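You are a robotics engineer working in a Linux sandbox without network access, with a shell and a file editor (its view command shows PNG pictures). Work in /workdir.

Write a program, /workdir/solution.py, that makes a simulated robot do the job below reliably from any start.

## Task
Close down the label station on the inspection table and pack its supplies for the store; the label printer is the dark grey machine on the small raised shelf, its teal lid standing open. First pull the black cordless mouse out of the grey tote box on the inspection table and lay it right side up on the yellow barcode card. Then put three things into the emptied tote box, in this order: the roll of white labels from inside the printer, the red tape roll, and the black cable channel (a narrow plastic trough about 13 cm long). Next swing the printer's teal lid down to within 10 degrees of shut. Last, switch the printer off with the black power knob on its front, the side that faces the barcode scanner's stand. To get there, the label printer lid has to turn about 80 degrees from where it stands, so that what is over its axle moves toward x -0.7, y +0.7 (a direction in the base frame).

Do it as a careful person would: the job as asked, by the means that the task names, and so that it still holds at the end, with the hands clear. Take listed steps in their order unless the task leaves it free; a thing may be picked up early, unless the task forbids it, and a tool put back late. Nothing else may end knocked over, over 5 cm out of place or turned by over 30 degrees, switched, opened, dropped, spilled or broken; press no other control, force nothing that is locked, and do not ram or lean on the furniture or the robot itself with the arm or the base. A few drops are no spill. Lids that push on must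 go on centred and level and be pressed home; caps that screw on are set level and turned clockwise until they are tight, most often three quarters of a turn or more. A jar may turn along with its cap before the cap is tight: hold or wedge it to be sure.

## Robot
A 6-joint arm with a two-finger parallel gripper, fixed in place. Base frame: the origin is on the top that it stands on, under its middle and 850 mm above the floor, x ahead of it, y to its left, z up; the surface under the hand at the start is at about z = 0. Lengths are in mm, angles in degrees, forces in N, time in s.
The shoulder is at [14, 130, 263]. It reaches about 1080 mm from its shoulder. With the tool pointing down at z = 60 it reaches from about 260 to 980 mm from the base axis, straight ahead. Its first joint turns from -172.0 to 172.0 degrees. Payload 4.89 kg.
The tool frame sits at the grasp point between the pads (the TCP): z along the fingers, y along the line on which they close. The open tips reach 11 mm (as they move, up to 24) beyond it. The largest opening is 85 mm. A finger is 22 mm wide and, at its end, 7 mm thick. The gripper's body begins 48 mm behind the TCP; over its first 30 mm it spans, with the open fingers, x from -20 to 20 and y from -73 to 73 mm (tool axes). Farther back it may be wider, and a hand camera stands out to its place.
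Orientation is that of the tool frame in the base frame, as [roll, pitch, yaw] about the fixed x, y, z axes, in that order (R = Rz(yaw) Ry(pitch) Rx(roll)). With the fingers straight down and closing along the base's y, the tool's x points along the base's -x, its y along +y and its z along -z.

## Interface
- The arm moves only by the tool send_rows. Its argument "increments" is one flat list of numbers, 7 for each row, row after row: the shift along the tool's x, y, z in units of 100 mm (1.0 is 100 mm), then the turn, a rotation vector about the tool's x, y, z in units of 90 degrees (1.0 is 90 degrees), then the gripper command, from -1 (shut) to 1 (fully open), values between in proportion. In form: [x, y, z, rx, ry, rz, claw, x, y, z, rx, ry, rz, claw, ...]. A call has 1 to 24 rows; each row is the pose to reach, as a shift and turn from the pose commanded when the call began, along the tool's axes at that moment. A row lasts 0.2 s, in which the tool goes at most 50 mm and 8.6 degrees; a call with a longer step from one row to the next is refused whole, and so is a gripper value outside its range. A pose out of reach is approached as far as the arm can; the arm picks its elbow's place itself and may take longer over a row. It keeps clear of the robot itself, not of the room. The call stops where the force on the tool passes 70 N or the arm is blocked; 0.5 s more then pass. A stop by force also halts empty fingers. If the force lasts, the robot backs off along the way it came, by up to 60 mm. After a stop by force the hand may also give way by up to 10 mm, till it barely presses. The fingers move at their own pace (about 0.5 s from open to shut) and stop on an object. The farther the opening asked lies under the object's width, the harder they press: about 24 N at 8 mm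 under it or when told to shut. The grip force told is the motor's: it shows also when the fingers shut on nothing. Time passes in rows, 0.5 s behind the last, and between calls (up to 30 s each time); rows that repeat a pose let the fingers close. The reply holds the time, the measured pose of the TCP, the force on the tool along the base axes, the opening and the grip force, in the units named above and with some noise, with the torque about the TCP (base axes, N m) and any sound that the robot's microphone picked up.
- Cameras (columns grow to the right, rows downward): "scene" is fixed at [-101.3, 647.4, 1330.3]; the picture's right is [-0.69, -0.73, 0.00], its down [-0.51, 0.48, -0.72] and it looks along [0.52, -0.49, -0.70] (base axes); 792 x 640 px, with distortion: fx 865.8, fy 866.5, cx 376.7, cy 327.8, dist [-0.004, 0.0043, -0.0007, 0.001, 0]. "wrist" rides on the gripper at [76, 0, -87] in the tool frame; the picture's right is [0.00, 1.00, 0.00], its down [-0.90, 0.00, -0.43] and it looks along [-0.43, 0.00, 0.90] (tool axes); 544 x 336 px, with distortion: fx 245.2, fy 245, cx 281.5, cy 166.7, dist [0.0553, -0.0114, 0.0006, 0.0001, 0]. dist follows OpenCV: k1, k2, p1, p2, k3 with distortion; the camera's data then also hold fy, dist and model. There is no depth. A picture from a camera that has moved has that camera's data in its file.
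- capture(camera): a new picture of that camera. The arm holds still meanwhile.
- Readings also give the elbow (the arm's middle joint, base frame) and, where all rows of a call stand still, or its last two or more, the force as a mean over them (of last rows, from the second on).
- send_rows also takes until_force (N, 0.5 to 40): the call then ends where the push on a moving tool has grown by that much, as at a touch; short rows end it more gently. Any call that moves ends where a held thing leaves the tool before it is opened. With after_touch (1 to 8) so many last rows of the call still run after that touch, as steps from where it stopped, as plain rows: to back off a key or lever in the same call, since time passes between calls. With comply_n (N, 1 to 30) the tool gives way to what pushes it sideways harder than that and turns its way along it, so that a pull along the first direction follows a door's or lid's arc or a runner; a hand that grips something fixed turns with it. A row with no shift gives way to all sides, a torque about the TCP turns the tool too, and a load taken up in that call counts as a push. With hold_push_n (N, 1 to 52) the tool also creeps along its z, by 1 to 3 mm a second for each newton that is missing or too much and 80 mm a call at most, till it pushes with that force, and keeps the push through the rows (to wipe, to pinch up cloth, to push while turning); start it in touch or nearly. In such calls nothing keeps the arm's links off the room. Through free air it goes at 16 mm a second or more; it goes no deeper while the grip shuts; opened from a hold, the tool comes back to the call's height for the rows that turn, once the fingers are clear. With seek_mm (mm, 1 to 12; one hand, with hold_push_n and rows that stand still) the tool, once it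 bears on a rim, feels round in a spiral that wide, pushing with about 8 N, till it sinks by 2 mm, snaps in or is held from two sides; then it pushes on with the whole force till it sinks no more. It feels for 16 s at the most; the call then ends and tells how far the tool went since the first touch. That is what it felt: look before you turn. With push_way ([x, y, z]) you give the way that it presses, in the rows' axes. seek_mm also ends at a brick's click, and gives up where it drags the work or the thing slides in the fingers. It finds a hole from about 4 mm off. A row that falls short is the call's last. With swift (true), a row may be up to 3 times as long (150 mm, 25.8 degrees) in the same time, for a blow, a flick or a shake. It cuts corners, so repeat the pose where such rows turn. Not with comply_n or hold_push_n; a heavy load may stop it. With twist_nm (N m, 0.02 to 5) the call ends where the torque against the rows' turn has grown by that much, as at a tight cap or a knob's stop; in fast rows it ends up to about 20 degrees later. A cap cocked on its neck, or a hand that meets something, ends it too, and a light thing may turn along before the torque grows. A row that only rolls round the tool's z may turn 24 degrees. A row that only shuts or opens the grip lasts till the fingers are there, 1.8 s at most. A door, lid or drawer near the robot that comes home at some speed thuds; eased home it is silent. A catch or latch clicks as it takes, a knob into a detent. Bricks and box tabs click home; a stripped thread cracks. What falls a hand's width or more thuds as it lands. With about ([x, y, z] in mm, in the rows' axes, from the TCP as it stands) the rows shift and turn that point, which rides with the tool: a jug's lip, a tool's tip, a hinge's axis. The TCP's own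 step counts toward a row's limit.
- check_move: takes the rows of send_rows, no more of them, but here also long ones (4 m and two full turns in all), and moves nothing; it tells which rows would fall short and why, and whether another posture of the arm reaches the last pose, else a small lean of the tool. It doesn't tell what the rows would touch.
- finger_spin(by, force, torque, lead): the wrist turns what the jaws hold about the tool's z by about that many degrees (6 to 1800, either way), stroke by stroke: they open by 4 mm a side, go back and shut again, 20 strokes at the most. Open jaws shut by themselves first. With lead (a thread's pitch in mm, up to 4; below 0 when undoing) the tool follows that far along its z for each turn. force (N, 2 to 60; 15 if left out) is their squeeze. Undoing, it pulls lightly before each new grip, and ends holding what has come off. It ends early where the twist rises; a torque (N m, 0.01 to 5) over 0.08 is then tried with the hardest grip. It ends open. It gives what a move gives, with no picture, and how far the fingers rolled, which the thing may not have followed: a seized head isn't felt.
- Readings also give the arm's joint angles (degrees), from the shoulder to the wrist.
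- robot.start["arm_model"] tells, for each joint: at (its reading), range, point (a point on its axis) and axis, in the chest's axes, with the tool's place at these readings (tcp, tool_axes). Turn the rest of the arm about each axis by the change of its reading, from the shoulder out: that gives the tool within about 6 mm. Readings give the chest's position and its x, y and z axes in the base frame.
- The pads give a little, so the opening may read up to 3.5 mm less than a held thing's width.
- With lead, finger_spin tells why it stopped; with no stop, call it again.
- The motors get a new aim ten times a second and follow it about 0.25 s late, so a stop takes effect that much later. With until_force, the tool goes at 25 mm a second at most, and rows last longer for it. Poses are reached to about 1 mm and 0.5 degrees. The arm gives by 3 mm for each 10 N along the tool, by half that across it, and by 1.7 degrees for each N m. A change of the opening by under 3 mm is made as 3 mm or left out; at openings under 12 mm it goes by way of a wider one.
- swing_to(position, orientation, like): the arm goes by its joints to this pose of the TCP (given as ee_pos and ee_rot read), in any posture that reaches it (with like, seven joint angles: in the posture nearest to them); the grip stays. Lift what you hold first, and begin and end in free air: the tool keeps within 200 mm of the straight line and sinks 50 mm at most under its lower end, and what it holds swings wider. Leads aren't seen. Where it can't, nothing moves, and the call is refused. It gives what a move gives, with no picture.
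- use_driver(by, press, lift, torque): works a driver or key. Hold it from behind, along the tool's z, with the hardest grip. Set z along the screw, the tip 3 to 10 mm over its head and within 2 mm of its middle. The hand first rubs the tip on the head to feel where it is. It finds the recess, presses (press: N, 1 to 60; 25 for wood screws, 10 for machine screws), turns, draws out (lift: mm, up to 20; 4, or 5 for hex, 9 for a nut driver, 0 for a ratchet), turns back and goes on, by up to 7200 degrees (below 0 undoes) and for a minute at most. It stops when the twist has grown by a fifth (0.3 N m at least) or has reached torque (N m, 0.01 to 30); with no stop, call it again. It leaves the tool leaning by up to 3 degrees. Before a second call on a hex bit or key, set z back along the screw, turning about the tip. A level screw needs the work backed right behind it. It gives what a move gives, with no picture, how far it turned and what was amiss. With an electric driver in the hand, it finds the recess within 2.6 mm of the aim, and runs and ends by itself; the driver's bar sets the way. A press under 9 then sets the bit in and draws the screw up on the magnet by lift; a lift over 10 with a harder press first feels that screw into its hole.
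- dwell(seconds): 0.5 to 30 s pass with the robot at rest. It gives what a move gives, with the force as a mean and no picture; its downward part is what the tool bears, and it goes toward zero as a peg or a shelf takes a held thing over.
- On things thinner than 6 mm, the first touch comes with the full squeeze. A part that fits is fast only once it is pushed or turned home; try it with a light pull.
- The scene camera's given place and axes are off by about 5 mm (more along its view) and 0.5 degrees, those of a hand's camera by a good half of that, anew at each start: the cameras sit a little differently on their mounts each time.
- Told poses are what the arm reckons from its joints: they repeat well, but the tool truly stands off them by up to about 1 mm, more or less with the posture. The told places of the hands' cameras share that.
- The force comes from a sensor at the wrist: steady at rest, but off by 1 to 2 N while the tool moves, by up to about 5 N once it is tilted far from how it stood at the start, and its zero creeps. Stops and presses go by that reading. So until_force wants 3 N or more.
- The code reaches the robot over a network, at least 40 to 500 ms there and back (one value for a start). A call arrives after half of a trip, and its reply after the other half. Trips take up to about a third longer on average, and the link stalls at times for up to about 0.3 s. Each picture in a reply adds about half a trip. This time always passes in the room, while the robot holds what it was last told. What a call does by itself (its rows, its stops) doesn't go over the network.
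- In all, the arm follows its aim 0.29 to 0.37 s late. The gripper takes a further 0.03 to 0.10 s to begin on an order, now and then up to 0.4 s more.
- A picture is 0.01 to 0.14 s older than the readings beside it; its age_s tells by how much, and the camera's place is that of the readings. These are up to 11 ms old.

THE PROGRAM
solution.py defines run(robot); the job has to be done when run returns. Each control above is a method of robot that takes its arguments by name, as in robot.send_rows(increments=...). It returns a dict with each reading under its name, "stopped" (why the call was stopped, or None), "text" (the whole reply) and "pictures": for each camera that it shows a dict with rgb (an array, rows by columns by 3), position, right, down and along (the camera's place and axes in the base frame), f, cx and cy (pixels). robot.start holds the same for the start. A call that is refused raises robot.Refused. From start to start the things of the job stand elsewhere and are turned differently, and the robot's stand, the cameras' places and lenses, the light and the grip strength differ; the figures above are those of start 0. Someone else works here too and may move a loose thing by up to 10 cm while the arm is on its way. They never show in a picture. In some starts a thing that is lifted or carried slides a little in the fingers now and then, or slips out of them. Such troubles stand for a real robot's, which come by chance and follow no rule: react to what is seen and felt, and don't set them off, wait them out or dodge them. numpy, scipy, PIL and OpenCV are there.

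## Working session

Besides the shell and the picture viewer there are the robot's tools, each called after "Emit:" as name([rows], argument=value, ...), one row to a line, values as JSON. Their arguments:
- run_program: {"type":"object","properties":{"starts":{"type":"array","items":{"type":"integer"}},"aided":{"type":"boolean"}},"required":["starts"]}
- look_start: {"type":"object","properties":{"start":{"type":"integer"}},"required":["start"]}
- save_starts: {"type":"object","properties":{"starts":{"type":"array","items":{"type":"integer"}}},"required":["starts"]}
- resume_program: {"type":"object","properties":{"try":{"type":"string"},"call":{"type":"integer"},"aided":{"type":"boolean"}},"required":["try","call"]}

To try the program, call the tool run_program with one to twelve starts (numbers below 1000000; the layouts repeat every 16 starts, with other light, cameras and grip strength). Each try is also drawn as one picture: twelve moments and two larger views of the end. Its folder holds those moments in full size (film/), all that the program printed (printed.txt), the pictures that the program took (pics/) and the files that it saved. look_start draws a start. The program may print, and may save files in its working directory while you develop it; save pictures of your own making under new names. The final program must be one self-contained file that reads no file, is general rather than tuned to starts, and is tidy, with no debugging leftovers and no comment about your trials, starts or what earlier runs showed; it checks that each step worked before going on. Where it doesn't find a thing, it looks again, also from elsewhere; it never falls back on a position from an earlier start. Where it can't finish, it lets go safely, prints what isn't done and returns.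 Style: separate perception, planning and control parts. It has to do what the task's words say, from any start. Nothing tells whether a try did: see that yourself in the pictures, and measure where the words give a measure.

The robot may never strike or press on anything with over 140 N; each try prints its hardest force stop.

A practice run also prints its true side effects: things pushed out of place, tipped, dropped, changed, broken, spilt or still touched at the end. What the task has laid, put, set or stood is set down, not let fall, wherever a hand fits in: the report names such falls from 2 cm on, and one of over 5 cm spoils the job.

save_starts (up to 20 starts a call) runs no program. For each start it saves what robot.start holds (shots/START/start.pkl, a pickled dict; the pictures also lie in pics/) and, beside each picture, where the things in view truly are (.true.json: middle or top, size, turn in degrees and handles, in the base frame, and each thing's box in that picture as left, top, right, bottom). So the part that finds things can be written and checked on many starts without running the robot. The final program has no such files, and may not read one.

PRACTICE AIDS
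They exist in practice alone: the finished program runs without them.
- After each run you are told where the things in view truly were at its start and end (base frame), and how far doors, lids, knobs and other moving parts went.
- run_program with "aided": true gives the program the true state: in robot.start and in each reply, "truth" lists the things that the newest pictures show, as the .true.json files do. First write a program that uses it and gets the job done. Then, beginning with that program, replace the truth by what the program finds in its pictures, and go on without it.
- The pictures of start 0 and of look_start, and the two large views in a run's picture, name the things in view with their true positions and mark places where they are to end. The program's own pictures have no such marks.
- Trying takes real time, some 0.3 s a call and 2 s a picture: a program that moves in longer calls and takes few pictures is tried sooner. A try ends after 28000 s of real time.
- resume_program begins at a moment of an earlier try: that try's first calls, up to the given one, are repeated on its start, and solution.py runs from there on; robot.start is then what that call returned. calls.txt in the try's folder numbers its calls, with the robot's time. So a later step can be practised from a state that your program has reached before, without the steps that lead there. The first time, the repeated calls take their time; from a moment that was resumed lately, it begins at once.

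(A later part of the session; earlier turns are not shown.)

Emit:
run_program(starts=[140,141,142,143,144,145,146,147,148,149,150,151])

```text
start 140: the program ran to its end; ended at 575 s after 220 calls; force stops 0; side effects: none; picture: runs/028_start140/film.png
truly, at the start (base frame, mm): cordless mouse middle [445.0, -50.0, 21.0], turned 135.0 degrees; route card middle [347.0, -401.0, 0.0], turned 138.0 degrees; label roll middle [831.0, -32.0, 324.0], turned -135.0 degrees; order 4107 tote box top [445.0, -50.0, 4.0], turned 135.0 degrees; tape roll middle [648.0, -236.0, 10.0], turned -50.0 degrees; cable channel middle [825.0, -295.0, 12.0], turned -150.0 degrees; label printer lid middle [856.0, -57.0, 493.0], turned to 85.0 degrees (shut 0.0, open 85.0); label printer power switch middle [667.0, 33.0, 240.0], turned to 90.0 degrees (shut 0.0, open 90.0)
truly, at the end (base frame, mm): cordless mouse middle [348.0, -403.0, 18.0], turned 48.0 degrees; route card middle [347.0, -401.0, 0.0], turned 138.0 degrees; label roll middle [503.0, -108.0, 44.0], turned -135.0 degrees; order 4107 tote box top [445.0, -50.0, 4.0], turned 135.0 degrees; tape roll middle [411.0, 30.0, 14.0], turned -41.0 degrees; cable channel middle [756.0, -118.0, 12.0], turned -142.0 degrees; label printer lid middle [856.0, -57.0, 493.0], turned to 85.0 degrees (shut 0.0, open 85.0); label printer power switch middle [667.0, 33.0, 240.0], turned to 90.0 degrees (shut 0.0, open 90.0); tote box middle [445.0, -50.0, 50.0], turned 135.0 degrees; grey holder clamp middle [338.0, -194.0, 41.0], turned to 0.0 degrees (shut 0.0, open 90.0); barcode scanner middle [546.0, 323.0, 194.0], turned -170.0 degrees; harness connector middle [214.0, -86.0, 11.0], turned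 62.0 degrees
truly, parts that move: label printer lid turns from 0 (shut) to 85 (open) degrees: 85 at the start, 85 to 85 on the way, 85 at the end; label printer power switch turns from 0 (shut) to 90 (open) degrees: 90 at the start, 90 to 90 on the way, 90 at the end; label printer print button slides from 0 (shut) to 5 (open) mm: -0 at the start, -0 to -0 on the way, -0 at the end; grey holder clamp turns from 0 (shut) to 90 (open) degrees: 0 at the start, 0 to 0 on the way, 0 at the end; blue holder clamp turns from 0 (shut) to 90 (open) degrees: 0 at the start, 0 to 0 on the way, 0 at the end
slip red tape roll
slip cable channel
Stopped, as the cable channel could not be brought to the tote box (the hand has no room to take it). Not done: put the cable channel into the tote; shut the printer's lid; switch the printer off.
[] calls 220 wall 1781 cpu 103

start 141: the program ran to its end; ended at 426 s after 142 calls; force stops 0; side effects: none; picture: runs/028_start141/film.png
truly, at the start (base frame, mm): cordless mouse middle [445.0, -50.0, 21.0], turned 135.0 degrees; route card middle [565.0, -407.0, 0.0], turned 105.0 degrees; label roll middle [831.0, -32.0, 324.0], turned -135.0 degrees; order 4107 tote box top [445.0, -50.0, 4.0], turned 135.0 degrees; tape roll middle [680.0, -162.0, 10.0], turned -59.0 degrees; cable channel middle [856.0, -250.0, 12.0], turned -169.0 degrees; label printer lid middle [856.0, -57.0, 493.0], turned to 85.0 degrees (shut 0.0, open 85.0); label printer power switch middle [667.0, 33.0, 240.0], turned to 90.0 degrees (shut 0.0, open 90.0)
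truly, at the end (base frame, mm): cordless mouse middle [566.0, -406.0, 18.0], turned -164.0 degrees; route card middle [565.0, -407.0, 0.0], turned 106.0 degrees; label roll middle [507.0, -110.0, 44.0], turned -135.0 degrees; order 4107 tote box top [445.0, -50.0, 4.0], turned 135.0 degrees; tape roll middle [393.0, 16.0, 14.0], turned 31.0 degrees; cable channel middle [445.0, -49.0, 16.0], turned -165.0 degrees; label printer lid middle [814.0, -15.0, 362.0], turned to -0.0 degrees (shut 0.0, open 85.0); label printer power switch middle [667.0, 33.0, 240.0], turned to 0.1 degrees (shut 0.0, open 90.0); label printer print button middle [656.0, 16.0, 315.0], slid to -0.0 (shut 0.0, open 5.0); tote box middle [445.0, -50.0, 50.0], turned 135.0 degrees; barcode scanner middle [546.0, 323.0, 194.0], turned -170.0 degrees; grey holder clamp middle [338.0, -194.0, 41.0], turned to 0.0 degrees (shut 0.0, open 90.0); harness connector middle [214.0, -86.0, 11.0], turned 62.0 degrees
truly, parts that move: label printer lid turns from 0 (shut) to 85 (open) degrees: 85 at the start, -0 to 85 on the way, -0 at the end; label printer power switch turns from 0 (shut) to 90 (open) degrees: 90 at the start, 0.1 to 90 on the way, 0.1 at the end; label printer print button slides from 0 (shut) to 5 (open) mm: -0 at the start, -0 to -0 on the way, -0 at the end; grey holder clamp turns from 0 (shut) to 90 (open) degrees: 0 at the start, 0 to 0 on the way, 0 at the end; blue holder clamp turns from 0 (shut) to 90 (open) degrees: 0 at the start, 0 to 0 on the way, 0 at the end; scanner trigger slides from 0 (shut) to 5 (open) mm: -0 at the start, -0 to -0 on the way, -0 at the end
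The label station is closed down.
[] calls 142 wall 1121 cpu 44

start 142: the program ran to its end; ended at 401 s after 137 calls; force stops 0; side effects: none; picture: runs/028_start142/film.png
truly, at the start (base frame, mm): cordless mouse middle [445.0, 21.0, 21.0], turned 135.0 degrees; route card middle [614.0, -307.0, 0.0], turned -130.0 degrees; label roll middle [831.0, 39.0, 324.0], turned -135.0 degrees; order 4107 tote box top [445.0, 21.0, 4.0], turned 135.0 degrees; tape roll middle [724.0, -133.0, 10.0], turned 49.0 degrees; cable channel middle [848.0, -257.0, 12.0], turned 164.0 degrees; label printer lid middle [856.0, 13.0, 493.0], turned to 85.0 degrees (shut 0.0, open 85.0); label printer power switch middle [667.0, 104.0, 240.0], turned to 90.0 degrees (shut 0.0, open 90.0)
truly, at the end (base frame, mm): cordless mouse middle [616.0, -304.0, 18.0], turned 140.0 degrees; route card middle [614.0, -307.0, 0.0], turned -130.0 degrees; label roll middle [505.0, -41.0, 44.0], turned -136.0 degrees; order 4107 tote box top [445.0, 21.0, 4.0], turned 135.0 degrees; tape roll middle [394.0, 88.0, 14.0], turned 112.0 degrees; cable channel middle [434.0, 17.0, 16.0], turned -165.0 degrees; label printer lid middle [814.0, 56.0, 362.0], turned to -0.0 degrees (shut 0.0, open 85.0); label printer power switch middle [667.0, 104.0, 240.0], turned to 0.0 degrees (shut 0.0, open 90.0); label printer print button middle [656.0, 86.0, 315.0], slid to -0.0 (shut 0.0, open 5.0); tote box middle [445.0, 21.0, 50.0], turned 135.0 degrees; grey holder clamp middle [338.0, -123.0, 41.0], turned to 0.0 degrees (shut 0.0, open 90.0); harness connector middle [214.0, -16.0, 11.0], turned 62.0 degrees
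truly, parts that move: label printer lid turns from 0 (shut) to 85 (open) degrees: 85 at the start, -0 to 85 on the way, -0 at the end; label printer power switch turns from 0 (shut) to 90 (open) degrees: 90 at the start, -0 to 90 on the way, 0 at the end; label printer print button slides from 0 (shut) to 5 (open) mm: -0 at the start, -0 to -0 on the way, -0 at the end; grey holder clamp turns from 0 (shut) to 90 (open) degrees: 0 at the start, 0 to 0 on the way, 0 at the end; scanner trigger slides from 0 (shut) to 5 (open) mm: -0 at the start, -0 to -0 on the way, -0 at the end
The label station is closed down.
[] calls 137 wall 1058 cpu 46

start 143: the program ran to its end; ended at 354 s after 135 calls; force stops 0; side effects: none; picture: runs/028_start143/film.png
truly, at the start (base frame, mm): cordless mouse middle [445.0, -50.0, 21.0], turned 135.0 degrees; route card middle [402.0, -359.0, 0.0], turned 107.0 degrees; label roll middle [831.0, -32.0, 324.0], turned -135.0 degrees; order 4107 tote box top [445.0, -50.0, 4.0], turned 135.0 degrees; tape roll middle [622.0, -246.0, 10.0], turned -45.0 degrees; cable channel middle [844.0, -368.0, 12.0], turned -14.0 degrees; label printer lid middle [856.0, -57.0, 493.0], turned to 85.0 degrees (shut 0.0, open 85.0); label printer power switch middle [667.0, 33.0, 240.0], turned to 90.0 degrees (shut 0.0, open 90.0)
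truly, at the end (base frame, mm): cordless mouse middle [402.0, -359.0, 18.0], turned -163.0 degrees; route card middle [402.0, -359.0, 0.0], turned 107.0 degrees; label roll middle [507.0, -112.0, 44.0], turned -135.0 degrees; order 4107 tote box top [445.0, -50.0, 4.0], turned 135.0 degrees; tape roll middle [379.0, 3.0, 14.0], turned -105.0 degrees; cable channel middle [446.0, -50.0, 16.0], turned 76.0 degrees; label printer lid middle [814.0, -15.0, 362.0], turned to -0.0 degrees (shut 0.0, open 85.0); label printer power switch middle [667.0, 33.0, 240.0], turned to -0.0 degrees (shut 0.0, open 90.0); label printer print button middle [656.0, 16.0, 315.0], slid to -0.0 (shut 0.0, open 5.0); tote box middle [445.0, -50.0, 50.0], turned 135.0 degrees; barcode scanner middle [546.0, 323.0, 194.0], turned -170.0 degrees; grey holder clamp middle [338.0, -194.0, 41.0], turned to 0.0 degrees (shut 0.0, open 90.0); harness connector middle [214.0, -86.0, 11.0], turned 62.0 degrees
truly, parts that move: label printer lid turns from 0 (shut) to 85 (open) degrees: 85 at the start, -0 to 85 on the way, -0 at the end; label printer power switch turns from 0 (shut) to 90 (open) degrees: 90 at the start, -0 to 90 on the way, -0 at the end; label printer print button slides from 0 (shut) to 5 (open) mm: -0 at the start, -0 to -0 on the way, -0 at the end; grey holder clamp turns from 0 (shut) to 90 (open) degrees: 0 at the start, 0 to 0 on the way, 0 at the end; blue holder clamp turns from 0 (shut) to 90 (open) degrees: 0 at the start, 0 to 0 on the way, 0 at the end; scanner trigger slides from 0 (shut) to 5 (open) mm: -0 at the start, -0 to -0 on the way, -0 at the end
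The label station is closed down.
[] calls 135 wall 1006 cpu 41

start 144: the program ran to its end; ended at 380 s after 134 calls; force stops 0; side effects: none; picture: runs/028_start144/film.png
truly, at the start (base frame, mm): cordless mouse middle [516.0, 21.0, 21.0], turned 135.0 degrees; route card middle [456.0, -289.0, 0.0], turned -36.0 degrees; label roll middle [902.0, 39.0, 324.0], turned -135.0 degrees; order 4107 tote box top [516.0, 21.0, 4.0], turned 135.0 degrees; tape roll middle [600.0, -198.0, 10.0], turned 146.0 degrees; cable channel middle [912.0, -146.0, 12.0], turned -59.0 degrees; label printer lid middle [927.0, 13.0, 493.0], turned to 85.0 degrees (shut 0.0, open 85.0); label printer power switch middle [738.0, 104.0, 240.0], turned to 90.0 degrees (shut 0.0, open 90.0)
truly, at the end (base frame, mm): cordless mouse middle [455.0, -289.0, 18.0], turned 54.0 degrees; route card middle [456.0, -289.0, 0.0], turned -36.0 degrees; label roll middle [576.0, -40.0, 43.0], turned -135.0 degrees; order 4107 tote box top [516.0, 21.0, 4.0], turned 135.0 degrees; tape roll middle [450.0, 73.0, 14.0], turned 146.0 degrees; cable channel middle [515.0, 35.0, 16.0], turned 46.0 degrees; label printer lid middle [885.0, 56.0, 362.0], turned to -0.0 degrees (shut 0.0, open 85.0); label printer power switch middle [738.0, 104.0, 240.0], turned to -0.0 degrees (shut 0.0, open 90.0); label printer print button middle [727.0, 86.0, 315.0], slid to -0.0 (shut 0.0, open 5.0); tote box middle [516.0, 21.0, 50.0], turned 135.0 degrees; grey holder clamp middle [409.0, -123.0, 41.0], turned to 0.0 degrees (shut 0.0, open 90.0); barcode scanner middle [617.0, 394.0, 194.0], turned -170.0 degrees; harness connector middle [284.0, -16.0, 11.0], turned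 62.0 degrees
truly, parts that move: label printer lid turns from 0 (shut) to 85 (open) degrees: 85 at the start, -0 to 85 on the way, -0 at the end; label printer power switch turns from 0 (shut) to 90 (open) degrees: 90 at the start, -0 to 90 on the way, -0 at the end; label printer print button slides from 0 (shut) to 5 (open) mm: -0 at the start, -0 to -0 on the way, -0 at the end; grey holder clamp turns from 0 (shut) to 90 (open) degrees: 0 at the start, 0 to 0 on the way, 0 at the end; blue holder clamp turns from 0 (shut) to 90 (open) degrees: 0 at the start, 0 to 0 on the way, 0 at the end; scanner trigger slides from 0 (shut) to 5 (open) mm: -0 at the start, -0 to -0 on the way, -0 at the end
The label station is closed down.
[] calls 134 wall 1032 cpu 31

start 145: the program ran to its end; ended at 411 s after 143 calls; force stops 0; side effects: none; picture: runs/028_start145/film.png
truly, at the start (base frame, mm): cordless mouse middle [300.0, 330.0, 21.0], turned 180.0 degrees; route card middle [404.0, 6.0, 0.0], turned -108.0 degrees; label roll middle [560.0, 615.0, 324.0], turned -90.0 degrees; order 4107 tote box top [300.0, 330.0, 4.0], turned 180.0 degrees; tape roll middle [596.0, 212.0, 10.0], turned -55.0 degrees; cable channel middle [674.0, 374.0, 12.0], turned 119.0 degrees; label printer lid middle [597.0, 615.0, 493.0], turned to 85.0 degrees (shut 0.0, open 85.0); label printer power switch middle [398.0, 545.0, 240.0], turned to 90.0 degrees (shut 0.0, open 90.0)
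truly, at the end (base frame, mm): cordless mouse middle [404.0, 7.0, 18.0], turned 162.0 degrees; route card middle [404.0, 6.0, 0.0], turned -108.0 degrees; label roll middle [374.0, 328.0, 44.0], turned -90.0 degrees; order 4107 tote box top [300.0, 330.0, 4.0], turned 180.0 degrees; tape roll middle [216.0, 320.0, 14.0], turned -25.0 degrees; cable channel middle [294.0, 330.0, 16.0], turned -60.0 degrees; label printer lid middle [537.0, 615.0, 362.0], turned to -0.0 degrees (shut 0.0, open 85.0); label printer power switch middle [398.0, 545.0, 240.0], turned to 0.0 degrees (shut 0.0, open 90.0); barcode scanner middle [108.0, 664.0, 194.0], turned -125.0 degrees; tote box middle [300.0, 330.0, 50.0], turned 180.0 degrees; grey holder clamp middle [326.0, 152.0, 41.0], turned to 0.0 degrees (shut 0.0, open 90.0); scanner cord middle [2.0, 606.0, 10.0]; harness connector middle [162.0, 140.0, 11.0], turned 107.0 degrees
truly, parts that move: label printer lid turns from 0 (shut) to 85 (open) degrees: 85 at the start, -0 to 85 on the way, -0 at the end; label printer power switch turns from 0 (shut) to 90 (open) degrees: 90 at the start, -0 to 90 on the way, 0 at the end; label printer print button slides from 0 (shut) to 5 (open) mm: -0 at the start, -0 to -0 on the way, -0 at the end; grey holder clamp turns from 0 (shut) to 90 (open) degrees: 0 at the start, 0 to 0 on the way, 0 at the end; blue holder clamp turns from 0 (shut) to 90 (open) degrees: 0 at the start, 0 to 0 on the way, 0 at the end; scanner trigger slides from 0 (shut) to 5 (open) mm: -0 at the start, -0 to -0 on the way, -0 at the end
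slip cable channel
The label station is closed down.
[] calls 143 wall 1119 cpu 43

start 146: the program ran to its end; ended at 390 s after 131 calls; force stops 0; side effects: none; picture: runs/028_start146/film.png
truly, at the start (base frame, mm): cordless mouse middle [330.0, -250.0, 21.0], turned 90.0 degrees; route card middle [94.0, -495.0, 0.0], turned 52.0 degrees; label roll middle [615.0, -510.0, 324.0], turned -180.0 degrees; order 4107 tote box top [330.0, -250.0, 4.0], turned 90.0 degrees; tape roll middle [372.0, -472.0, 10.0], turned -94.0 degrees; cable channel middle [373.0, -653.0, 12.0], turned 93.0 degrees; label printer lid middle [615.0, -546.0, 493.0], turned to 85.0 degrees (shut 0.0, open 85.0); label printer power switch middle [545.0, -348.0, 240.0], turned to 90.0 degrees (shut 0.0, open 90.0)
truly, at the end (base frame, mm): cordless mouse middle [95.0, -495.0, 18.0], turned 111.0 degrees; route card middle [94.0, -495.0, 0.0], turned 52.0 degrees; label roll middle [329.0, -335.0, 43.0], turned -180.0 degrees; order 4107 tote box top [330.0, -250.0, 4.0], turned 90.0 degrees; tape roll middle [340.0, -172.0, 14.0], turned -93.0 degrees; cable channel middle [340.0, -257.0, 16.0], turned -30.0 degrees; label printer lid middle [615.0, -486.0, 362.0], turned to -0.0 degrees (shut 0.0, open 85.0); label printer power switch middle [545.0, -348.0, 240.0], turned to 0.0 degrees (shut 0.0, open 90.0); label printer print button middle [525.0, -353.0, 315.0], slid to -0.0 (shut 0.0, open 5.0); tote box middle [330.0, -250.0, 50.0], turned 90.0 degrees; barcode scanner middle [664.0, -57.0, 194.0], turned 145.0 degrees; grey holder clamp middle [152.0, -276.0, 41.0], turned to 0.0 degrees (shut 0.0, open 90.0); harness connector middle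 [140.0, -112.0, 11.0], turned 17.0 degrees
truly, parts that move: label printer lid turns from 0 (shut) to 85 (open) degrees: 85 at the start, -0 to 85 on the way, -0 at the end; label printer power switch turns from 0 (shut) to 90 (open) degrees: 90 at the start, -0 to 90 on the way, 0 at the end; label printer print button slides from 0 (shut) to 5 (open) mm: -0 at the start, -0 to -0 on the way, -0 at the end; grey holder clamp turns from 0 (shut) to 90 (open) degrees: 0 at the start, 0 to 0 on the way, 0 at the end; blue holder clamp turns from 0 (shut) to 90 (open) degrees: 0 at the start, 0 to 0 on the way, 0 at the end; scanner trigger slides from 0 (shut) to 5 (open) mm: -0 at the start, -0 to -0 on the way, -0 at the end
The label station is closed down.
[] calls 131 wall 1023 cpu 43

start 147: the program ran to its end; ended at 435 s after 150 calls; force stops 0; side effects: none; picture: runs/028_start147/film.png
truly, at the start (base frame, mm): cordless mouse middle [516.0, 21.0, 21.0], turned 135.0 degrees; route card middle [549.0, -290.0, 0.0], turned -112.0 degrees; label roll middle [902.0, 39.0, 324.0], turned -135.0 degrees; order 4107 tote box top [516.0, 21.0, 4.0], turned 135.0 degrees; tape roll middle [728.0, -86.0, 10.0], turned -43.0 degrees; cable channel middle [838.0, -260.0, 12.0], turned 153.0 degrees; label printer lid middle [927.0, 13.0, 493.0], turned to 85.0 degrees (shut 0.0, open 85.0); label printer power switch middle [738.0, 104.0, 240.0], turned to 90.0 degrees (shut 0.0, open 90.0)
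truly, at the end (base frame, mm): cordless mouse middle [549.0, -289.0, 18.0], turned 158.0 degrees; route card middle [549.0, -290.0, 0.0], turned -112.0 degrees; label roll middle [576.0, -39.0, 43.0], turned -135.0 degrees; order 4107 tote box top [516.0, 21.0, 4.0], turned 135.0 degrees; tape roll middle [463.0, 88.0, 14.0], turned -9.0 degrees; cable channel middle [524.0, 28.0, 16.0], turned 75.0 degrees; label printer lid middle [885.0, 56.0, 362.0], turned to -0.0 degrees (shut 0.0, open 85.0); label printer power switch middle [738.0, 104.0, 240.0], turned to -0.0 degrees (shut 0.0, open 90.0); label printer print button middle [727.0, 86.0, 315.0], slid to -0.0 (shut 0.0, open 5.0); tote box middle [516.0, 21.0, 50.0], turned 135.0 degrees; grey holder clamp middle [409.0, -123.0, 41.0], turned to 0.0 degrees (shut 0.0, open 90.0); barcode scanner middle [617.0, 394.0, 194.0], turned -170.0 degrees; harness connector middle [284.0, -16.0, 11.0], turned 62.0 degrees
truly, parts that move: label printer lid turns from 0 (shut) to 85 (open) degrees: 85 at the start, -0 to 85 on the way, -0 at the end; label printer power switch turns from 0 (shut) to 90 (open) degrees: 90 at the start, -0 to 90 on the way, -0 at the end; label printer print button slides from 0 (shut) to 5 (open) mm: -0 at the start, -0 to -0 on the way, -0 at the end; grey holder clamp turns from 0 (shut) to 90 (open) degrees: 0 at the start, 0 to 0 on the way, 0 at the end; blue holder clamp turns from 0 (shut) to 90 (open) degrees: 0 at the start, 0 to 0 on the way, 0 at the end; scanner trigger slides from 0 (shut) to 5 (open) mm: -0 at the start, -0 to -0 on the way, -0 at the end
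slip cable channel
slip cable channel
The label station is closed down.
[] calls 150 wall 1208 cpu 54

start 148: the program ran to its end; ended at 351 s after 133 calls; force stops 0; side effects: none; picture: runs/028_start148/film.png
truly, at the start (base frame, mm): cordless mouse middle [445.0, -50.0, 21.0], turned 135.0 degrees; route card middle [520.0, -351.0, 0.0], turned 24.0 degrees; label roll middle [831.0, -32.0, 324.0], turned -135.0 degrees; order 4107 tote box top [445.0, -50.0, 4.0], turned 135.0 degrees; tape roll middle [395.0, -274.0, 10.0], turned -102.0 degrees; cable channel middle [760.0, -325.0, 12.0], turned -36.0 degrees; label printer lid middle [856.0, -57.0, 493.0], turned to 85.0 degrees (shut 0.0, open 85.0); label printer power switch middle [667.0, 33.0, 240.0], turned to 90.0 degrees (shut 0.0, open 90.0)
truly, at the end (base frame, mm): cordless mouse middle [523.0, -351.0, 18.0], turned 114.0 degrees; route card middle [520.0, -351.0, 0.0], turned 24.0 degrees; label roll middle [504.0, -111.0, 44.0], turned -135.0 degrees; order 4107 tote box top [445.0, -50.0, 4.0], turned 135.0 degrees; tape roll middle [378.0, 3.0, 14.0], turned -71.0 degrees; cable channel middle [447.0, -39.0, 16.0], turned -105.0 degrees; label printer lid middle [814.0, -15.0, 362.0], turned to -0.0 degrees (shut 0.0, open 85.0); label printer power switch middle [667.0, 33.0, 240.0], turned to 0.0 degrees (shut 0.0, open 90.0); label printer print button middle [656.0, 16.0, 315.0], slid to -0.0 (shut 0.0, open 5.0); tote box middle [445.0, -50.0, 50.0], turned 135.0 degrees; barcode scanner middle [546.0, 323.0, 194.0], turned -170.0 degrees; grey holder clamp middle [338.0, -194.0, 41.0], turned to 0.0 degrees (shut 0.0, open 90.0); harness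 connector middle [214.0, -86.0, 11.0], turned 62.0 degrees
truly, parts that move: label printer lid turns from 0 (shut) to 85 (open) degrees: 85 at the start, -0 to 85 on the way, -0 at the end; label printer power switch turns from 0 (shut) to 90 (open) degrees: 90 at the start, -0 to 90 on the way, 0 at the end; label printer print button slides from 0 (shut) to 5 (open) mm: -0 at the start, -0 to -0 on the way, -0 at the end; grey holder clamp turns from 0 (shut) to 90 (open) degrees: 0 at the start, 0 to 0 on the way, 0 at the end; blue holder clamp turns from 0 (shut) to 90 (open) degrees: 0 at the start, 0 to 0 on the way, 0 at the end; scanner trigger slides from 0 (shut) to 5 (open) mm: -0 at the start, -0 to -0 on the way, -0 at the end
The label station is closed down.
[] calls 133 wall 999 cpu 39

start 149: the program ran to its end; ended at 488 s after 173 calls; force stops 0; side effects: none; picture: runs/028_start149/film.png
truly, at the start (base frame, mm): cordless mouse middle [445.0, 21.0, 21.0], turned 135.0 degrees; route card middle [264.0, -301.0, 0.0], turned -35.0 degrees; label roll middle [831.0, 39.0, 324.0], turned -135.0 degrees; order 4107 tote box top [445.0, 21.0, 4.0], turned 135.0 degrees; tape roll middle [816.0, -191.0, 10.0], turned 170.0 degrees; cable channel middle [899.0, -379.0, 12.0], turned -61.0 degrees; label printer lid middle [856.0, 13.0, 493.0], turned to 85.0 degrees (shut 0.0, open 85.0); label printer power switch middle [667.0, 104.0, 240.0], turned to 90.0 degrees (shut 0.0, open 90.0)
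truly, at the end (base frame, mm): cordless mouse middle [264.0, -300.0, 18.0], turned 55.0 degrees; route card middle [264.0, -301.0, 0.0], turned -35.0 degrees; label roll middle [491.0, -24.0, 44.0], turned -135.0 degrees; order 4107 tote box top [445.0, 21.0, 4.0], turned 135.0 degrees; tape roll middle [393.0, 89.0, 14.0], turned -42.0 degrees; cable channel middle [401.0, 86.0, 35.0], turned 16.0 degrees; label printer lid middle [814.0, 56.0, 362.0], turned to -0.0 degrees (shut 0.0, open 85.0); label printer power switch middle [667.0, 104.0, 240.0], turned to 0.0 degrees (shut 0.0, open 90.0); label printer print button middle [656.0, 86.0, 315.0], slid to -0.0 (shut 0.0, open 5.0); tote box middle [445.0, 21.0, 50.0], turned 135.0 degrees; grey holder clamp middle [338.0, -123.0, 41.0], turned to 0.0 degrees (shut 0.0, open 90.0); barcode scanner middle [546.0, 394.0, 194.0], turned -170.0 degrees; harness connector middle [214.0, -16.0, 11.0], turned 62.0 degrees
truly, parts that move: label printer lid turns from 0 (shut) to 85 (open) degrees: 85 at the start, -0 to 85 on the way, -0 at the end; label printer power switch turns from 0 (shut) to 90 (open) degrees: 90 at the start, -0 to 90 on the way, 0 at the end; label printer print button slides from 0 (shut) to 5 (open) mm: -0 at the start, -0 to -0 on the way, -0 at the end; grey holder clamp turns from 0 (shut) to 90 (open) degrees: 0 at the start, 0 to 0 on the way, 0 at the end; blue holder clamp turns from 0 (shut) to 90 (open) degrees: 0 at the start, 0 to 0 on the way, 0 at the end; scanner trigger slides from 0 (shut) to 5 (open) mm: -0 at the start, -0 to -0 on the way, -0 at the end
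slip red tape roll
slip red tape roll
slip cable channel
The label station is closed down.
[] calls 173 wall 1446 cpu 74

start 150: the program ran to its end; ended at 394 s after 147 calls; force stops 0; side effects: none; picture: runs/028_start150/film.png
truly, at the start (base frame, mm): cordless mouse middle [445.0, -49.0, 21.0], turned 135.0 degrees; route card middle [358.0, -287.0, 0.0], turned -136.0 degrees; label roll middle [831.0, -32.0, 324.0], turned -135.0 degrees; order 4107 tote box top [445.0, -49.0, 4.0], turned 135.0 degrees; tape roll middle [676.0, -171.0, 10.0], turned -159.0 degrees; cable channel middle [902.0, -353.0, 12.0], turned 152.0 degrees; label printer lid middle [856.0, -57.0, 493.0], turned to 85.0 degrees (shut 0.0, open 85.0); label printer power switch middle [667.0, 33.0, 240.0], turned to 90.0 degrees (shut 0.0, open 90.0)
truly, at the end (base frame, mm): cordless mouse middle [360.0, -291.0, 18.0], turned 134.0 degrees; route card middle [358.0, -287.0, 0.0], turned -136.0 degrees; label roll middle [505.0, -108.0, 43.0], turned -135.0 degrees; order 4107 tote box top [445.0, -50.0, 4.0], turned 135.0 degrees; tape roll middle [393.0, 17.0, 14.0], turned -98.0 degrees; cable channel middle [435.0, -53.0, 16.0], turned 15.0 degrees; label printer lid middle [814.0, -15.0, 362.0], turned to -0.0 degrees (shut 0.0, open 85.0); label printer power switch middle [667.0, 33.0, 240.0], turned to 0.0 degrees (shut 0.0, open 90.0); label printer print button middle [656.0, 16.0, 315.0], slid to -0.0 (shut 0.0, open 5.0); tote box middle [445.0, -50.0, 50.0], turned 135.0 degrees; barcode scanner middle [546.0, 323.0, 194.0], turned -170.0 degrees; grey holder clamp middle [338.0, -194.0, 41.0], turned to 0.0 degrees (shut 0.0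, open 90.0); harness connector middle [214.0, -86.0, 11.0], turned 62.0 degrees
truly, parts that move: label printer lid turns from 0 (shut) to 85 (open) degrees: 85 at the start, -0 to 85 on the way, -0 at the end; label printer power switch turns from 0 (shut) to 90 (open) degrees: 90 at the start, 0 to 90 on the way, 0 at the end; label printer print button slides from 0 (shut) to 5 (open) mm: -0 at the start, -0 to -0 on the way, -0 at the end; grey holder clamp turns from 0 (shut) to 90 (open) degrees: 0 at the start, 0 to 0 on the way, 0 at the end; scanner trigger slides from 0 (shut) to 5 (open) mm: -0 at the start, -0 to -0 on the way, -0 at the end
slip label roll
The label station is closed down.
[] calls 147 wall 1103 cpu 46

start 151: the program ran to its end; ended at 419 s after 135 calls; force stops 0; side effects: none; picture: runs/028_start151/film.png
truly, at the start (base frame, mm): cordless mouse middle [300.0, 380.0, 21.0], turned 180.0 degrees; route card middle [513.0, 123.0, 0.0], turned 30.0 degrees; label roll middle [560.0, 665.0, 324.0], turned -90.0 degrees; order 4107 tote box top [300.0, 380.0, 4.0], turned 180.0 degrees; tape roll middle [654.0, 314.0, 10.0], turned -76.0 degrees; cable channel middle [837.0, 467.0, 12.0], turned -87.0 degrees; label printer lid middle [597.0, 665.0, 493.0], turned to 85.0 degrees (shut 0.0, open 85.0); label printer power switch middle [398.0, 595.0, 240.0], turned to 90.0 degrees (shut 0.0, open 90.0)
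truly, at the end (base frame, mm): cordless mouse middle [512.0, 123.0, 18.0], turned 120.0 degrees; route card middle [513.0, 123.0, 0.0], turned 30.0 degrees; label roll middle [387.0, 378.0, 44.0], turned -90.0 degrees; order 4107 tote box top [300.0, 380.0, 4.0], turned 180.0 degrees; tape roll middle [215.0, 390.0, 14.0], turned -15.0 degrees; cable channel middle [295.0, 371.0, 16.0], turned 60.0 degrees; label printer lid middle [537.0, 665.0, 362.0], turned to -0.0 degrees (shut 0.0, open 85.0); label printer power switch middle [398.0, 595.0, 240.0], turned to -0.0 degrees (shut 0.0, open 90.0); label printer print button middle [403.0, 575.0, 315.0], slid to -0.0 (shut 0.0, open 5.0); tote box middle [300.0, 380.0, 50.0], turned 180.0 degrees; barcode scanner middle [108.0, 714.0, 194.0], turned -125.0 degrees; grey holder clamp middle [326.0, 202.0, 41.0], turned to 0.0 degrees (shut 0.0, open 90.0); harness connector middle [162.0, 190.0, 11.0], turned 107.0 degrees
truly, parts that move: label printer lid turns from 0 (shut) to 85 (open) degrees: 85 at the start, -0 to 85 on the way, -0 at the end; label printer power switch turns from 0 (shut) to 90 (open) degrees: 90 at the start, -0 to 90 on the way, -0 at the end; label printer print button slides from 0 (shut) to 5 (open) mm: -0 at the start, -0 to -0 on the way, -0 at the end; grey holder clamp turns from 0 (shut) to 90 (open) degrees: 0 at the start, 0 to 0 on the way, 0 at the end; blue holder clamp turns from 0 (shut) to 90 (open) degrees: 0 at the start, 0 to 0 on the way, 0 at the end; scanner trigger slides from 0 (shut) to 5 (open) mm: -0 at the start, -0 to -0 on the way, -0 at the end
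The label station is closed down.
[] calls 135 wall 1114 cpu 41
```

```bash
cd /workdir; n=$(grep -n "SLIP cable" runs/028_start140/log.txt | cut -d: -f1); sed -n "$((n-22)),\$p" runs/028_start140/log.txt | grep -v "picture" | cut -c1-200 | head -110
```

```text
[116] _send t=338 n=3  (-281.3,-250.2,306.7|-59,t22) err=0.0 F=[-0.7, 0.0, 1.0] gap=48.6   0.0s
[116] plan_pick cable channel tilt 10 cost 9.0 (186.2,-173.1,26.4|75,t10) False 2.9s
[117] _send t=347 n=24  (128.5,-252.7,337.0|149,t19) err=0.7 F=[-1.0, 0.3, 1.1] gap=48.6   0.0s
[118] _send t=351 n=15  (186.4,-172.3,161.8|75,t10) err=0.9 F=[-0.3, -0.3, -0.4] gap=48.6   0.0s
[119] still_there tote box True q=(0.0, np.float64(0.02), array([0., 0.])) 0.0s
[119] sightings cable channel (182.1,-190.3,0.0|75,t0)0.94/1.0 (182.1,-190.3,-0.0|75,t0)0.94/1.0 (50.4,-26.3,-0.0|10,t0)0.50/0.5 0.1s
[119] clutter 2 0.0s
[119] plan_pick cable channel tilt 0 cost 5.4 (176.5,-210.5,24.8|75,t0) False 2.6s
[120] _send t=356 n=4  (176.2,-210.4,159.7|74,t0) err=0.4 F=[0.1, 0.5, 0.2] gap=48.6   0.0s
[121] still_there tote box True q=(1.0, np.float64(0.07), array([1.2, 0. ])) 0.0s
[121] sightings cable channel (182.0,-190.3,0.0|75,t0)0.97/1.0 (182.0,-190.3,-0.0|75,t0)0.97/1.0 (196.8,-136.4,-0.0|75,t0)0.35/0.7 0.1s
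[121] clutter 0 0.0s
[121] plan_pick cable channel tilt 0 cost 5.4 (176.4,-210.5,24.8|75,t0) False 2.7s
[122] _send t=360 n=3  (176.2,-210.3,159.7|74,t0) err=0.3 F=[0.0, 0.5, 0.3] gap=48.6   0.0s
[123] _send t=366 n=24 {'until_force': 8} (176.6,-211.2,25.0|75,t0) err=0.7 F=[-0.1, 0.8, 0.8] gap=48.6   0.0s
[124] _send t=368 n=3  (176.7,-211.1,25.5|75,t0) err=0.5 F=[-0.7, 0.4, 1.3] gap=25.9   0.0s
[125] _send t=370 n=8  (176.5,-210.6,57.9|74,t0) err=0.7 F=[-0.2, 0.5, -0.5] gap=25.9   0.0s
[126] _send t=373 n=8  (176.1,-210.3,160.0|74,t0) err=0.5 F=[-0.8, 0.4, -0.5] gap=25.9   0.0s
[127] _send t=377 n=24  (-29.0,-286.1,331.6|60,t29) err=247.1 F=[-1.0, -0.2, 0.5] gap=0.0 stopped in row 14: the held thing left the tool; the commanded pose is now  ['heard: thud'] 0.0s
[128] _send t=378 n=3  (-29.0,-286.1,331.7|60,t29) err=0.1 F=[-1.0, -0.6, 0.7] gap=38.1   0.0s
[128] SLIP cable channel at (-29.0,-286.1,331.7|60,t29)
[129] _send t=380 n=6  (-49.0,-320.6,216.0|62,t22) err=0.8 F=[-0.3, -0.6, -0.2] gap=38.1   0.0s
[130] sightings cable channel (7.7,-116.2,0.0|83,t0)0.82/0.6 (6.8,-118.8,-0.0|83,t0)0.83/0.6#1 (-2.4,-118.8,0.0|96,t0)0.60/0.6#2 1.0s
[131] _send t=384 n=8  (-14.0,-266.8,157.8|40,t58) err=1.0 F=[-0.9, -3.3, -0.8] gap=38.1   0.0s
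[132] sightings cable channel (7.8,-115.6,-0.0|83,t0)0.92/1.0 (8.0,-119.5,-0.0|83,t0)0.90/1.0#1 (7.2,-127.0,0.0|83,t0)0.80/1.0#1 0.5s
[132] plan_pick None 0.1s
[132] clutter 180 0.0s
[133] _send t=387 n=3  (-14.0,-266.8,157.8|40,t58) err=0.0 F=[-1.0, -3.2, -0.9] gap=0.0   0.0s
[133] slide_out cable channel False 0.3s
[134] _send t=389 n=3  (-14.0,-266.7,157.8|40,t58) err=0.1 F=[-0.6, -3.6, -0.6] gap=49.6   0.0s
[134] plan_pick None 0.1s
[135] _send t=393 n=16  (-228.9,-310.9,307.0|142,t22) err=1.0 F=[0.2, -0.6, -1.1] gap=49.6   0.0s
[136] sightings tote box (-259.7,-285.4,0.0|-0,t0)1.00/0.9 (-259.7,-285.4,-0.0|-0,t0)1.00/0.9 (-255.8,-295.9,0.0|175,t0)0.75/0.9 1.6s
[136] sightings cable channel (8.3,-114.9,-0.0|84,t0)0.87/0.6 (3.3,-116.9,-0.0|83,t0)0.87/0.6#1 (-0.4,-117.7,-0.0|87,t0)0.92/0.5#2 1.2s
[137] _send t=399 n=11  (45.4,-250.8,169.8|178,t50) err=0.9 F=[-0.4, -2.0, -0.7] gap=49.6   0.0s
[138] sightings cable channel (7.9,-115.2,-0.0|83,t0)0.92/1.0 (7.9,-115.3,-0.0|83,t0)0.92/1.0 (8.2,-119.2,-0.0|83,t0)0.88/1.0#1 0.4s
[138] plan_pick None 0.1s
[139] _send t=402 n=3  (45.3,-250.7,169.8|178,t50) err=0.9 F=[-0.6, -2.4, -1.0] gap=49.6   0.0s
[140] sightings cable channel (8.2,-119.1,-0.0|83,t0)0.90/1.0#1 (8.3,-119.2,-0.0|83,t0)0.90/1.0#1 (7.8,-115.3,-0.0|83,t0)0.84/1.0 0.5s
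[140] plan_pick None 0.1s
[140] clutter 109 0.0s
[141] _send t=404 n=3  (45.2,-250.6,169.1|178,t50) err=0.7 F=[-0.2, -2.3, -1.5] gap=0.0   0.0s
[141] slide_out cable channel False 0.3s
[142] _send t=406 n=3  (45.2,-250.6,169.1|178,t50) err=0.0 F=[-0.3, -2.6, -0.9] gap=49.3   0.0s
[142] plan_pick None 0.1s
[143] _send t=410 n=14  (-228.9,-259.5,307.0|-138,t22) err=0.3 F=[0.0, 0.2, 0.2] gap=49.3   0.0s
[144] sightings tote box (-260.1,-284.9,-0.0|-0,t0)0.99/0.9 (-260.1,-284.9,0.0|-0,t0)0.99/0.9 (-270.5,-284.9,-0.0|-0,t0)0.68/0.9 1.3s
[144] sightings cable channel (-408.8,-309.5,-0.0|95,t0)0.99/0.4 (-368.8,-367.4,4.0|5,t0)0.58/0.6#2 (-333.1,-209.3,4.0|3,t0)0.49/0.8#1 1.3s
[145] _send t=417 n=14  (45.6,-254.8,168.4|178,t50) err=0.9 F=[-0.1, -2.3, -1.3] gap=49.3   0.0s
[146] sightings cable channel (8.1,-115.6,-0.0|83,t0)0.91/1.0 (8.1,-115.6,-0.0|83,t0)0.91/1.0 (8.4,-119.9,-0.0|83,t0)0.86/1.0#1 0.5s
[146] plan_pick None 0.1s
[147] _send t=419 n=3  (45.1,-250.8,169.6|179,t50) err=0.6 F=[-0.2, -2.5, -1.0] gap=49.3   0.0s
[148] sightings cable channel (7.7,-115.3,-0.0|83,t0)0.94/1.0 (7.7,-115.3,-0.0|83,t0)0.94/1.0 (8.0,-119.2,-0.0|83,t0)0.87/1.0#1 0.4s
[148] plan_pick None 0.1s
[148] clutter 94 0.0s
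[149] _send t=422 n=3  (45.1,-250.8,169.6|179,t50) err=0.0 F=[-0.3, -3.0, -1.2] gap=0.0   0.0s
[149] slide_out cable channel False 0.3s
[150] _send t=424 n=3  (45.1,-250.8,169.6|179,t50) err=0.0 F=[-0.1, -2.7, -1.1] gap=49.3   0.0s
[150] plan_pick None 0.1s
[151] _send t=428 n=14  (-229.3,-258.1,306.0|-138,t22) err=1.1 F=[0.7, 0.1, 0.1] gap=49.3   0.0s
[152] sightings tote box (-260.4,-285.0,-0.0|-0,t0)0.99/0.9 (-260.4,-285.0,-0.0|-0,t0)0.99/0.9 (-257.3,-290.4,0.0|177,t0)0.89/0.9 1.4s
[152] sightings cable channel (-401.3,-308.7,-0.0|100,t0)0.87/0.5#2 (-404.9,-309.8,-0.0|96,t0)0.93/0.5#1 (-406.4,-311.9,-0.0|101,t0)0.98/0.4 1.3s
[153] _send t=434 n=14  (44.8,-251.3,169.7|178,t49) err=1.2 F=[0.2, -2.2, -1.0] gap=49.3   0.0s
[154] sightings cable channel (8.3,-119.4,-0.0|83,t0)0.86/1.0#1 (8.3,-119.4,-0.0|83,t0)0.86/1.0#1 (7.9,-115.6,-0.0|83,t0)0.78/1.0 0.5s
[154] plan_pick None 0.1s
[155] _send t=436 n=3  (45.4,-254.4,169.4|178,t50) err=0.4 F=[0.6, -2.0, -1.3] gap=49.3   0.0s
[156] sightings cable channel (8.1,-119.4,0.0|83,t0)0.92/1.0#1 (8.1,-119.4,-0.0|83,t0)0.92/1.0#1 (9.4,-110.4,-0.0|82,t0)0.87/1.0#1 0.4s
[156] plan_pick None 0.1s
[156] clutter 111 0.0s
[157] _send t=439 n=3  (45.5,-254.4,169.5|178,t50) err=0.1 F=[0.6, -2.2, -1.3] gap=0.0   0.0s
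[157] slide_out cable channel False 0.3s
[158] _send t=441 n=3  (45.5,-254.4,169.4|178,t50) err=0.1 F=[0.2, -2.4, -1.3] gap=49.6   0.0s
[158] plan_pick None 0.1s
[159] _send t=445 n=14  (-229.3,-259.0,306.1|-138,t22) err=0.7 F=[0.8, 0.0, 0.2] gap=49.3   0.0s
[160] sightings tote box (-260.4,-285.0,-0.0|-0,t0)0.99/0.9 (-260.4,-285.0,-0.0|-0,t0)0.99/0.9 (-270.7,-285.0,-0.0|-0,t0)0.70/0.9 1.2s
[160] sightings cable channel (-377.7,-366.2,4.0|2,t0)0.70/0.6#2 (-407.2,-311.5,-0.0|94,t0)0.90/0.4#1 (-381.2,-209.1,4.0|176,t0)0.66/0.5#1 1.1s
[161] _send t=451 n=12  (48.3,-244.5,178.0|-166,t43) err=0.8 F=[0.3, -2.1, -0.6] gap=49.3   0.0s
[162] sightings cable channel (8.2,-119.1,0.0|83,t0)0.87/1.0#1 (7.8,-115.2,0.0|83,t0)0.82/1.0 (7.8,-115.2,-0.0|83,t0)0.82/1.0 0.4s
[162] plan_pick None 0.1s
[163] _send t=453 n=3  (48.1,-243.3,177.8|-166,t43) err=0.3 F=[-0.2, -2.2, -0.8] gap=49.3   0.0s
[164] sightings cable channel (8.2,-119.5,-0.0|83,t0)0.86/1.0#1 (8.2,-119.5,0.0|83,t0)0.86/1.0#1 (7.8,-115.3,0.0|83,t0)0.86/1.0 0.5s
[164] plan_pick None 0.1s
[164] clutter 128 0.0s
[165] _send t=456 n=3  (48.1,-243.3,177.8|-166,t43) err=0.0 F=[-0.2, -2.2, -0.8] gap=0.0   0.0s
[165] slide_out cable channel False 0.3s
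[166] _send t=458 n=3  (48.1,-243.3,177.8|-166,t43) err=0.0 F=[-0.2, -2.2, -0.9] gap=48.6   0.0s
[166] plan_pick None 0.1s
[167] _send t=461 n=12  (-229.7,-258.6,305.7|-138,t22) err=1.1 F=[0.5, 0.0, 0.0] gap=48.6   0.0s
[168] sightings tote box (-260.3,-284.9,-0.0|-0,t0)0.99/0.9 (-260.3,-284.9,-0.0|-0,t0)0.99/0.9 (-270.8,-284.9,-0.0|-0,t0)0.70/0.9 1.2s
[168] sightings cable channel (-402.4,-308.5,-0.0|94,t0)0.92/0.5#2 (-374.6,-365.8,4.0|2,t0)0.58/0.7#2 (-379.6,-209.7,4.0|-4,t0)0.68/0.6#1 1.2s
[169] _send t=467 n=12  (48.4,-244.1,178.1|-166,t43) err=0.6 F=[0.2, -2.5, -1.4] gap=48.6   0.0s
[170] sightings cable channel (8.2,-119.4,-0.0|83,t0)0.87/1.0#1 (8.2,-119.4,-0.0|83,t0)0.87/1.0#1 (7.8,-115.5,-0.0|83,t0)0.73/1.0 0.4s
[170] plan_pick None 0.1s
[171] _send t=470 n=3  (47.9,-244.1,177.5|-167,t43) err=0.6 F=[0.5, -2.0, -1.3] gap=48.6   0.0s
[172] sightings cable channel (8.0,-119.2,-0.0|83,t0)0.88/1.0#1 (8.0,-119.2,-0.0|83,t0)0.88/1.0#1 (7.8,-115.4,-0.0|83,t0)0.81/1.0 0.4s
[172] plan_pick None 0.1s
[172] clutter 112 0.0s
[173] _send t=472 n=3  (47.9,-244.1,177.5|-167,t43) err=0.0 F=[0.5, -2.2, -1.2] gap=0.0   0.0s
[173] slide_out cable channel False 0.3s
[174] _send t=474 n=3  (47.8,-244.0,177.5|-167,t43) err=0.1 F=[0.4, -2.0, -1.1] gap=48.6   0.0s
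[174] plan_pick None 0.1s
[175] _send t=478 n=12  (-228.8,-259.4,307.4|-138,t22) err=1.2 F=[0.5, -0.2, 0.0] gap=48.6   0.0s
[176] sightings tote box (-260.3,-285.1,-0.0|-0,t0)0.99/0.9 (-260.3,-285.1,-0.0|-0,t0)0.99/0.9 (-257.1,-290.6,0.0|177,t0)0.89/0.9 1.3s
[176] sightings cable channel (-408.4,-307.4,-0.0|91,t0)0.97/0.5#1 (-378.0,-365.7,4.0|1,t0)0.72/0.6#2 (-365.6,-365.5,4.0|1,t0)0.61/0.7#2 1.3s
[177] _send t=484 n=12  (48.2,-244.6,178.5|-167,t43) err=1.4 F=[-0.1, -1.7, -0.9] gap=48.6   0.0s
[178] sightings cable channel (9.3,-110.7,-0.0|83,t0)0.86/1.0#1 (8.2,-119.4,-0.0|83,t0)0.84/1.0#1 (8.2,-119.4,0.0|83,t0)0.84/1.0#1 0.5s
[178] plan_pick None 0.1s
[179] _send t=486 n=6  (46.6,-245.0,168.8|178,t50) err=0.7 F=[0.5, -2.1, -0.9] gap=48.6   0.0s
[180] sightings cable channel (8.4,-119.3,-0.0|83,t0)0.90/1.0#1 (8.3,-119.3,-0.0|83,t0)0.90/1.0#1 (9.4,-103.9,-0.0|82,t0)0.85/1.0 0.5s
[180] plan_pick None 0.1s
```

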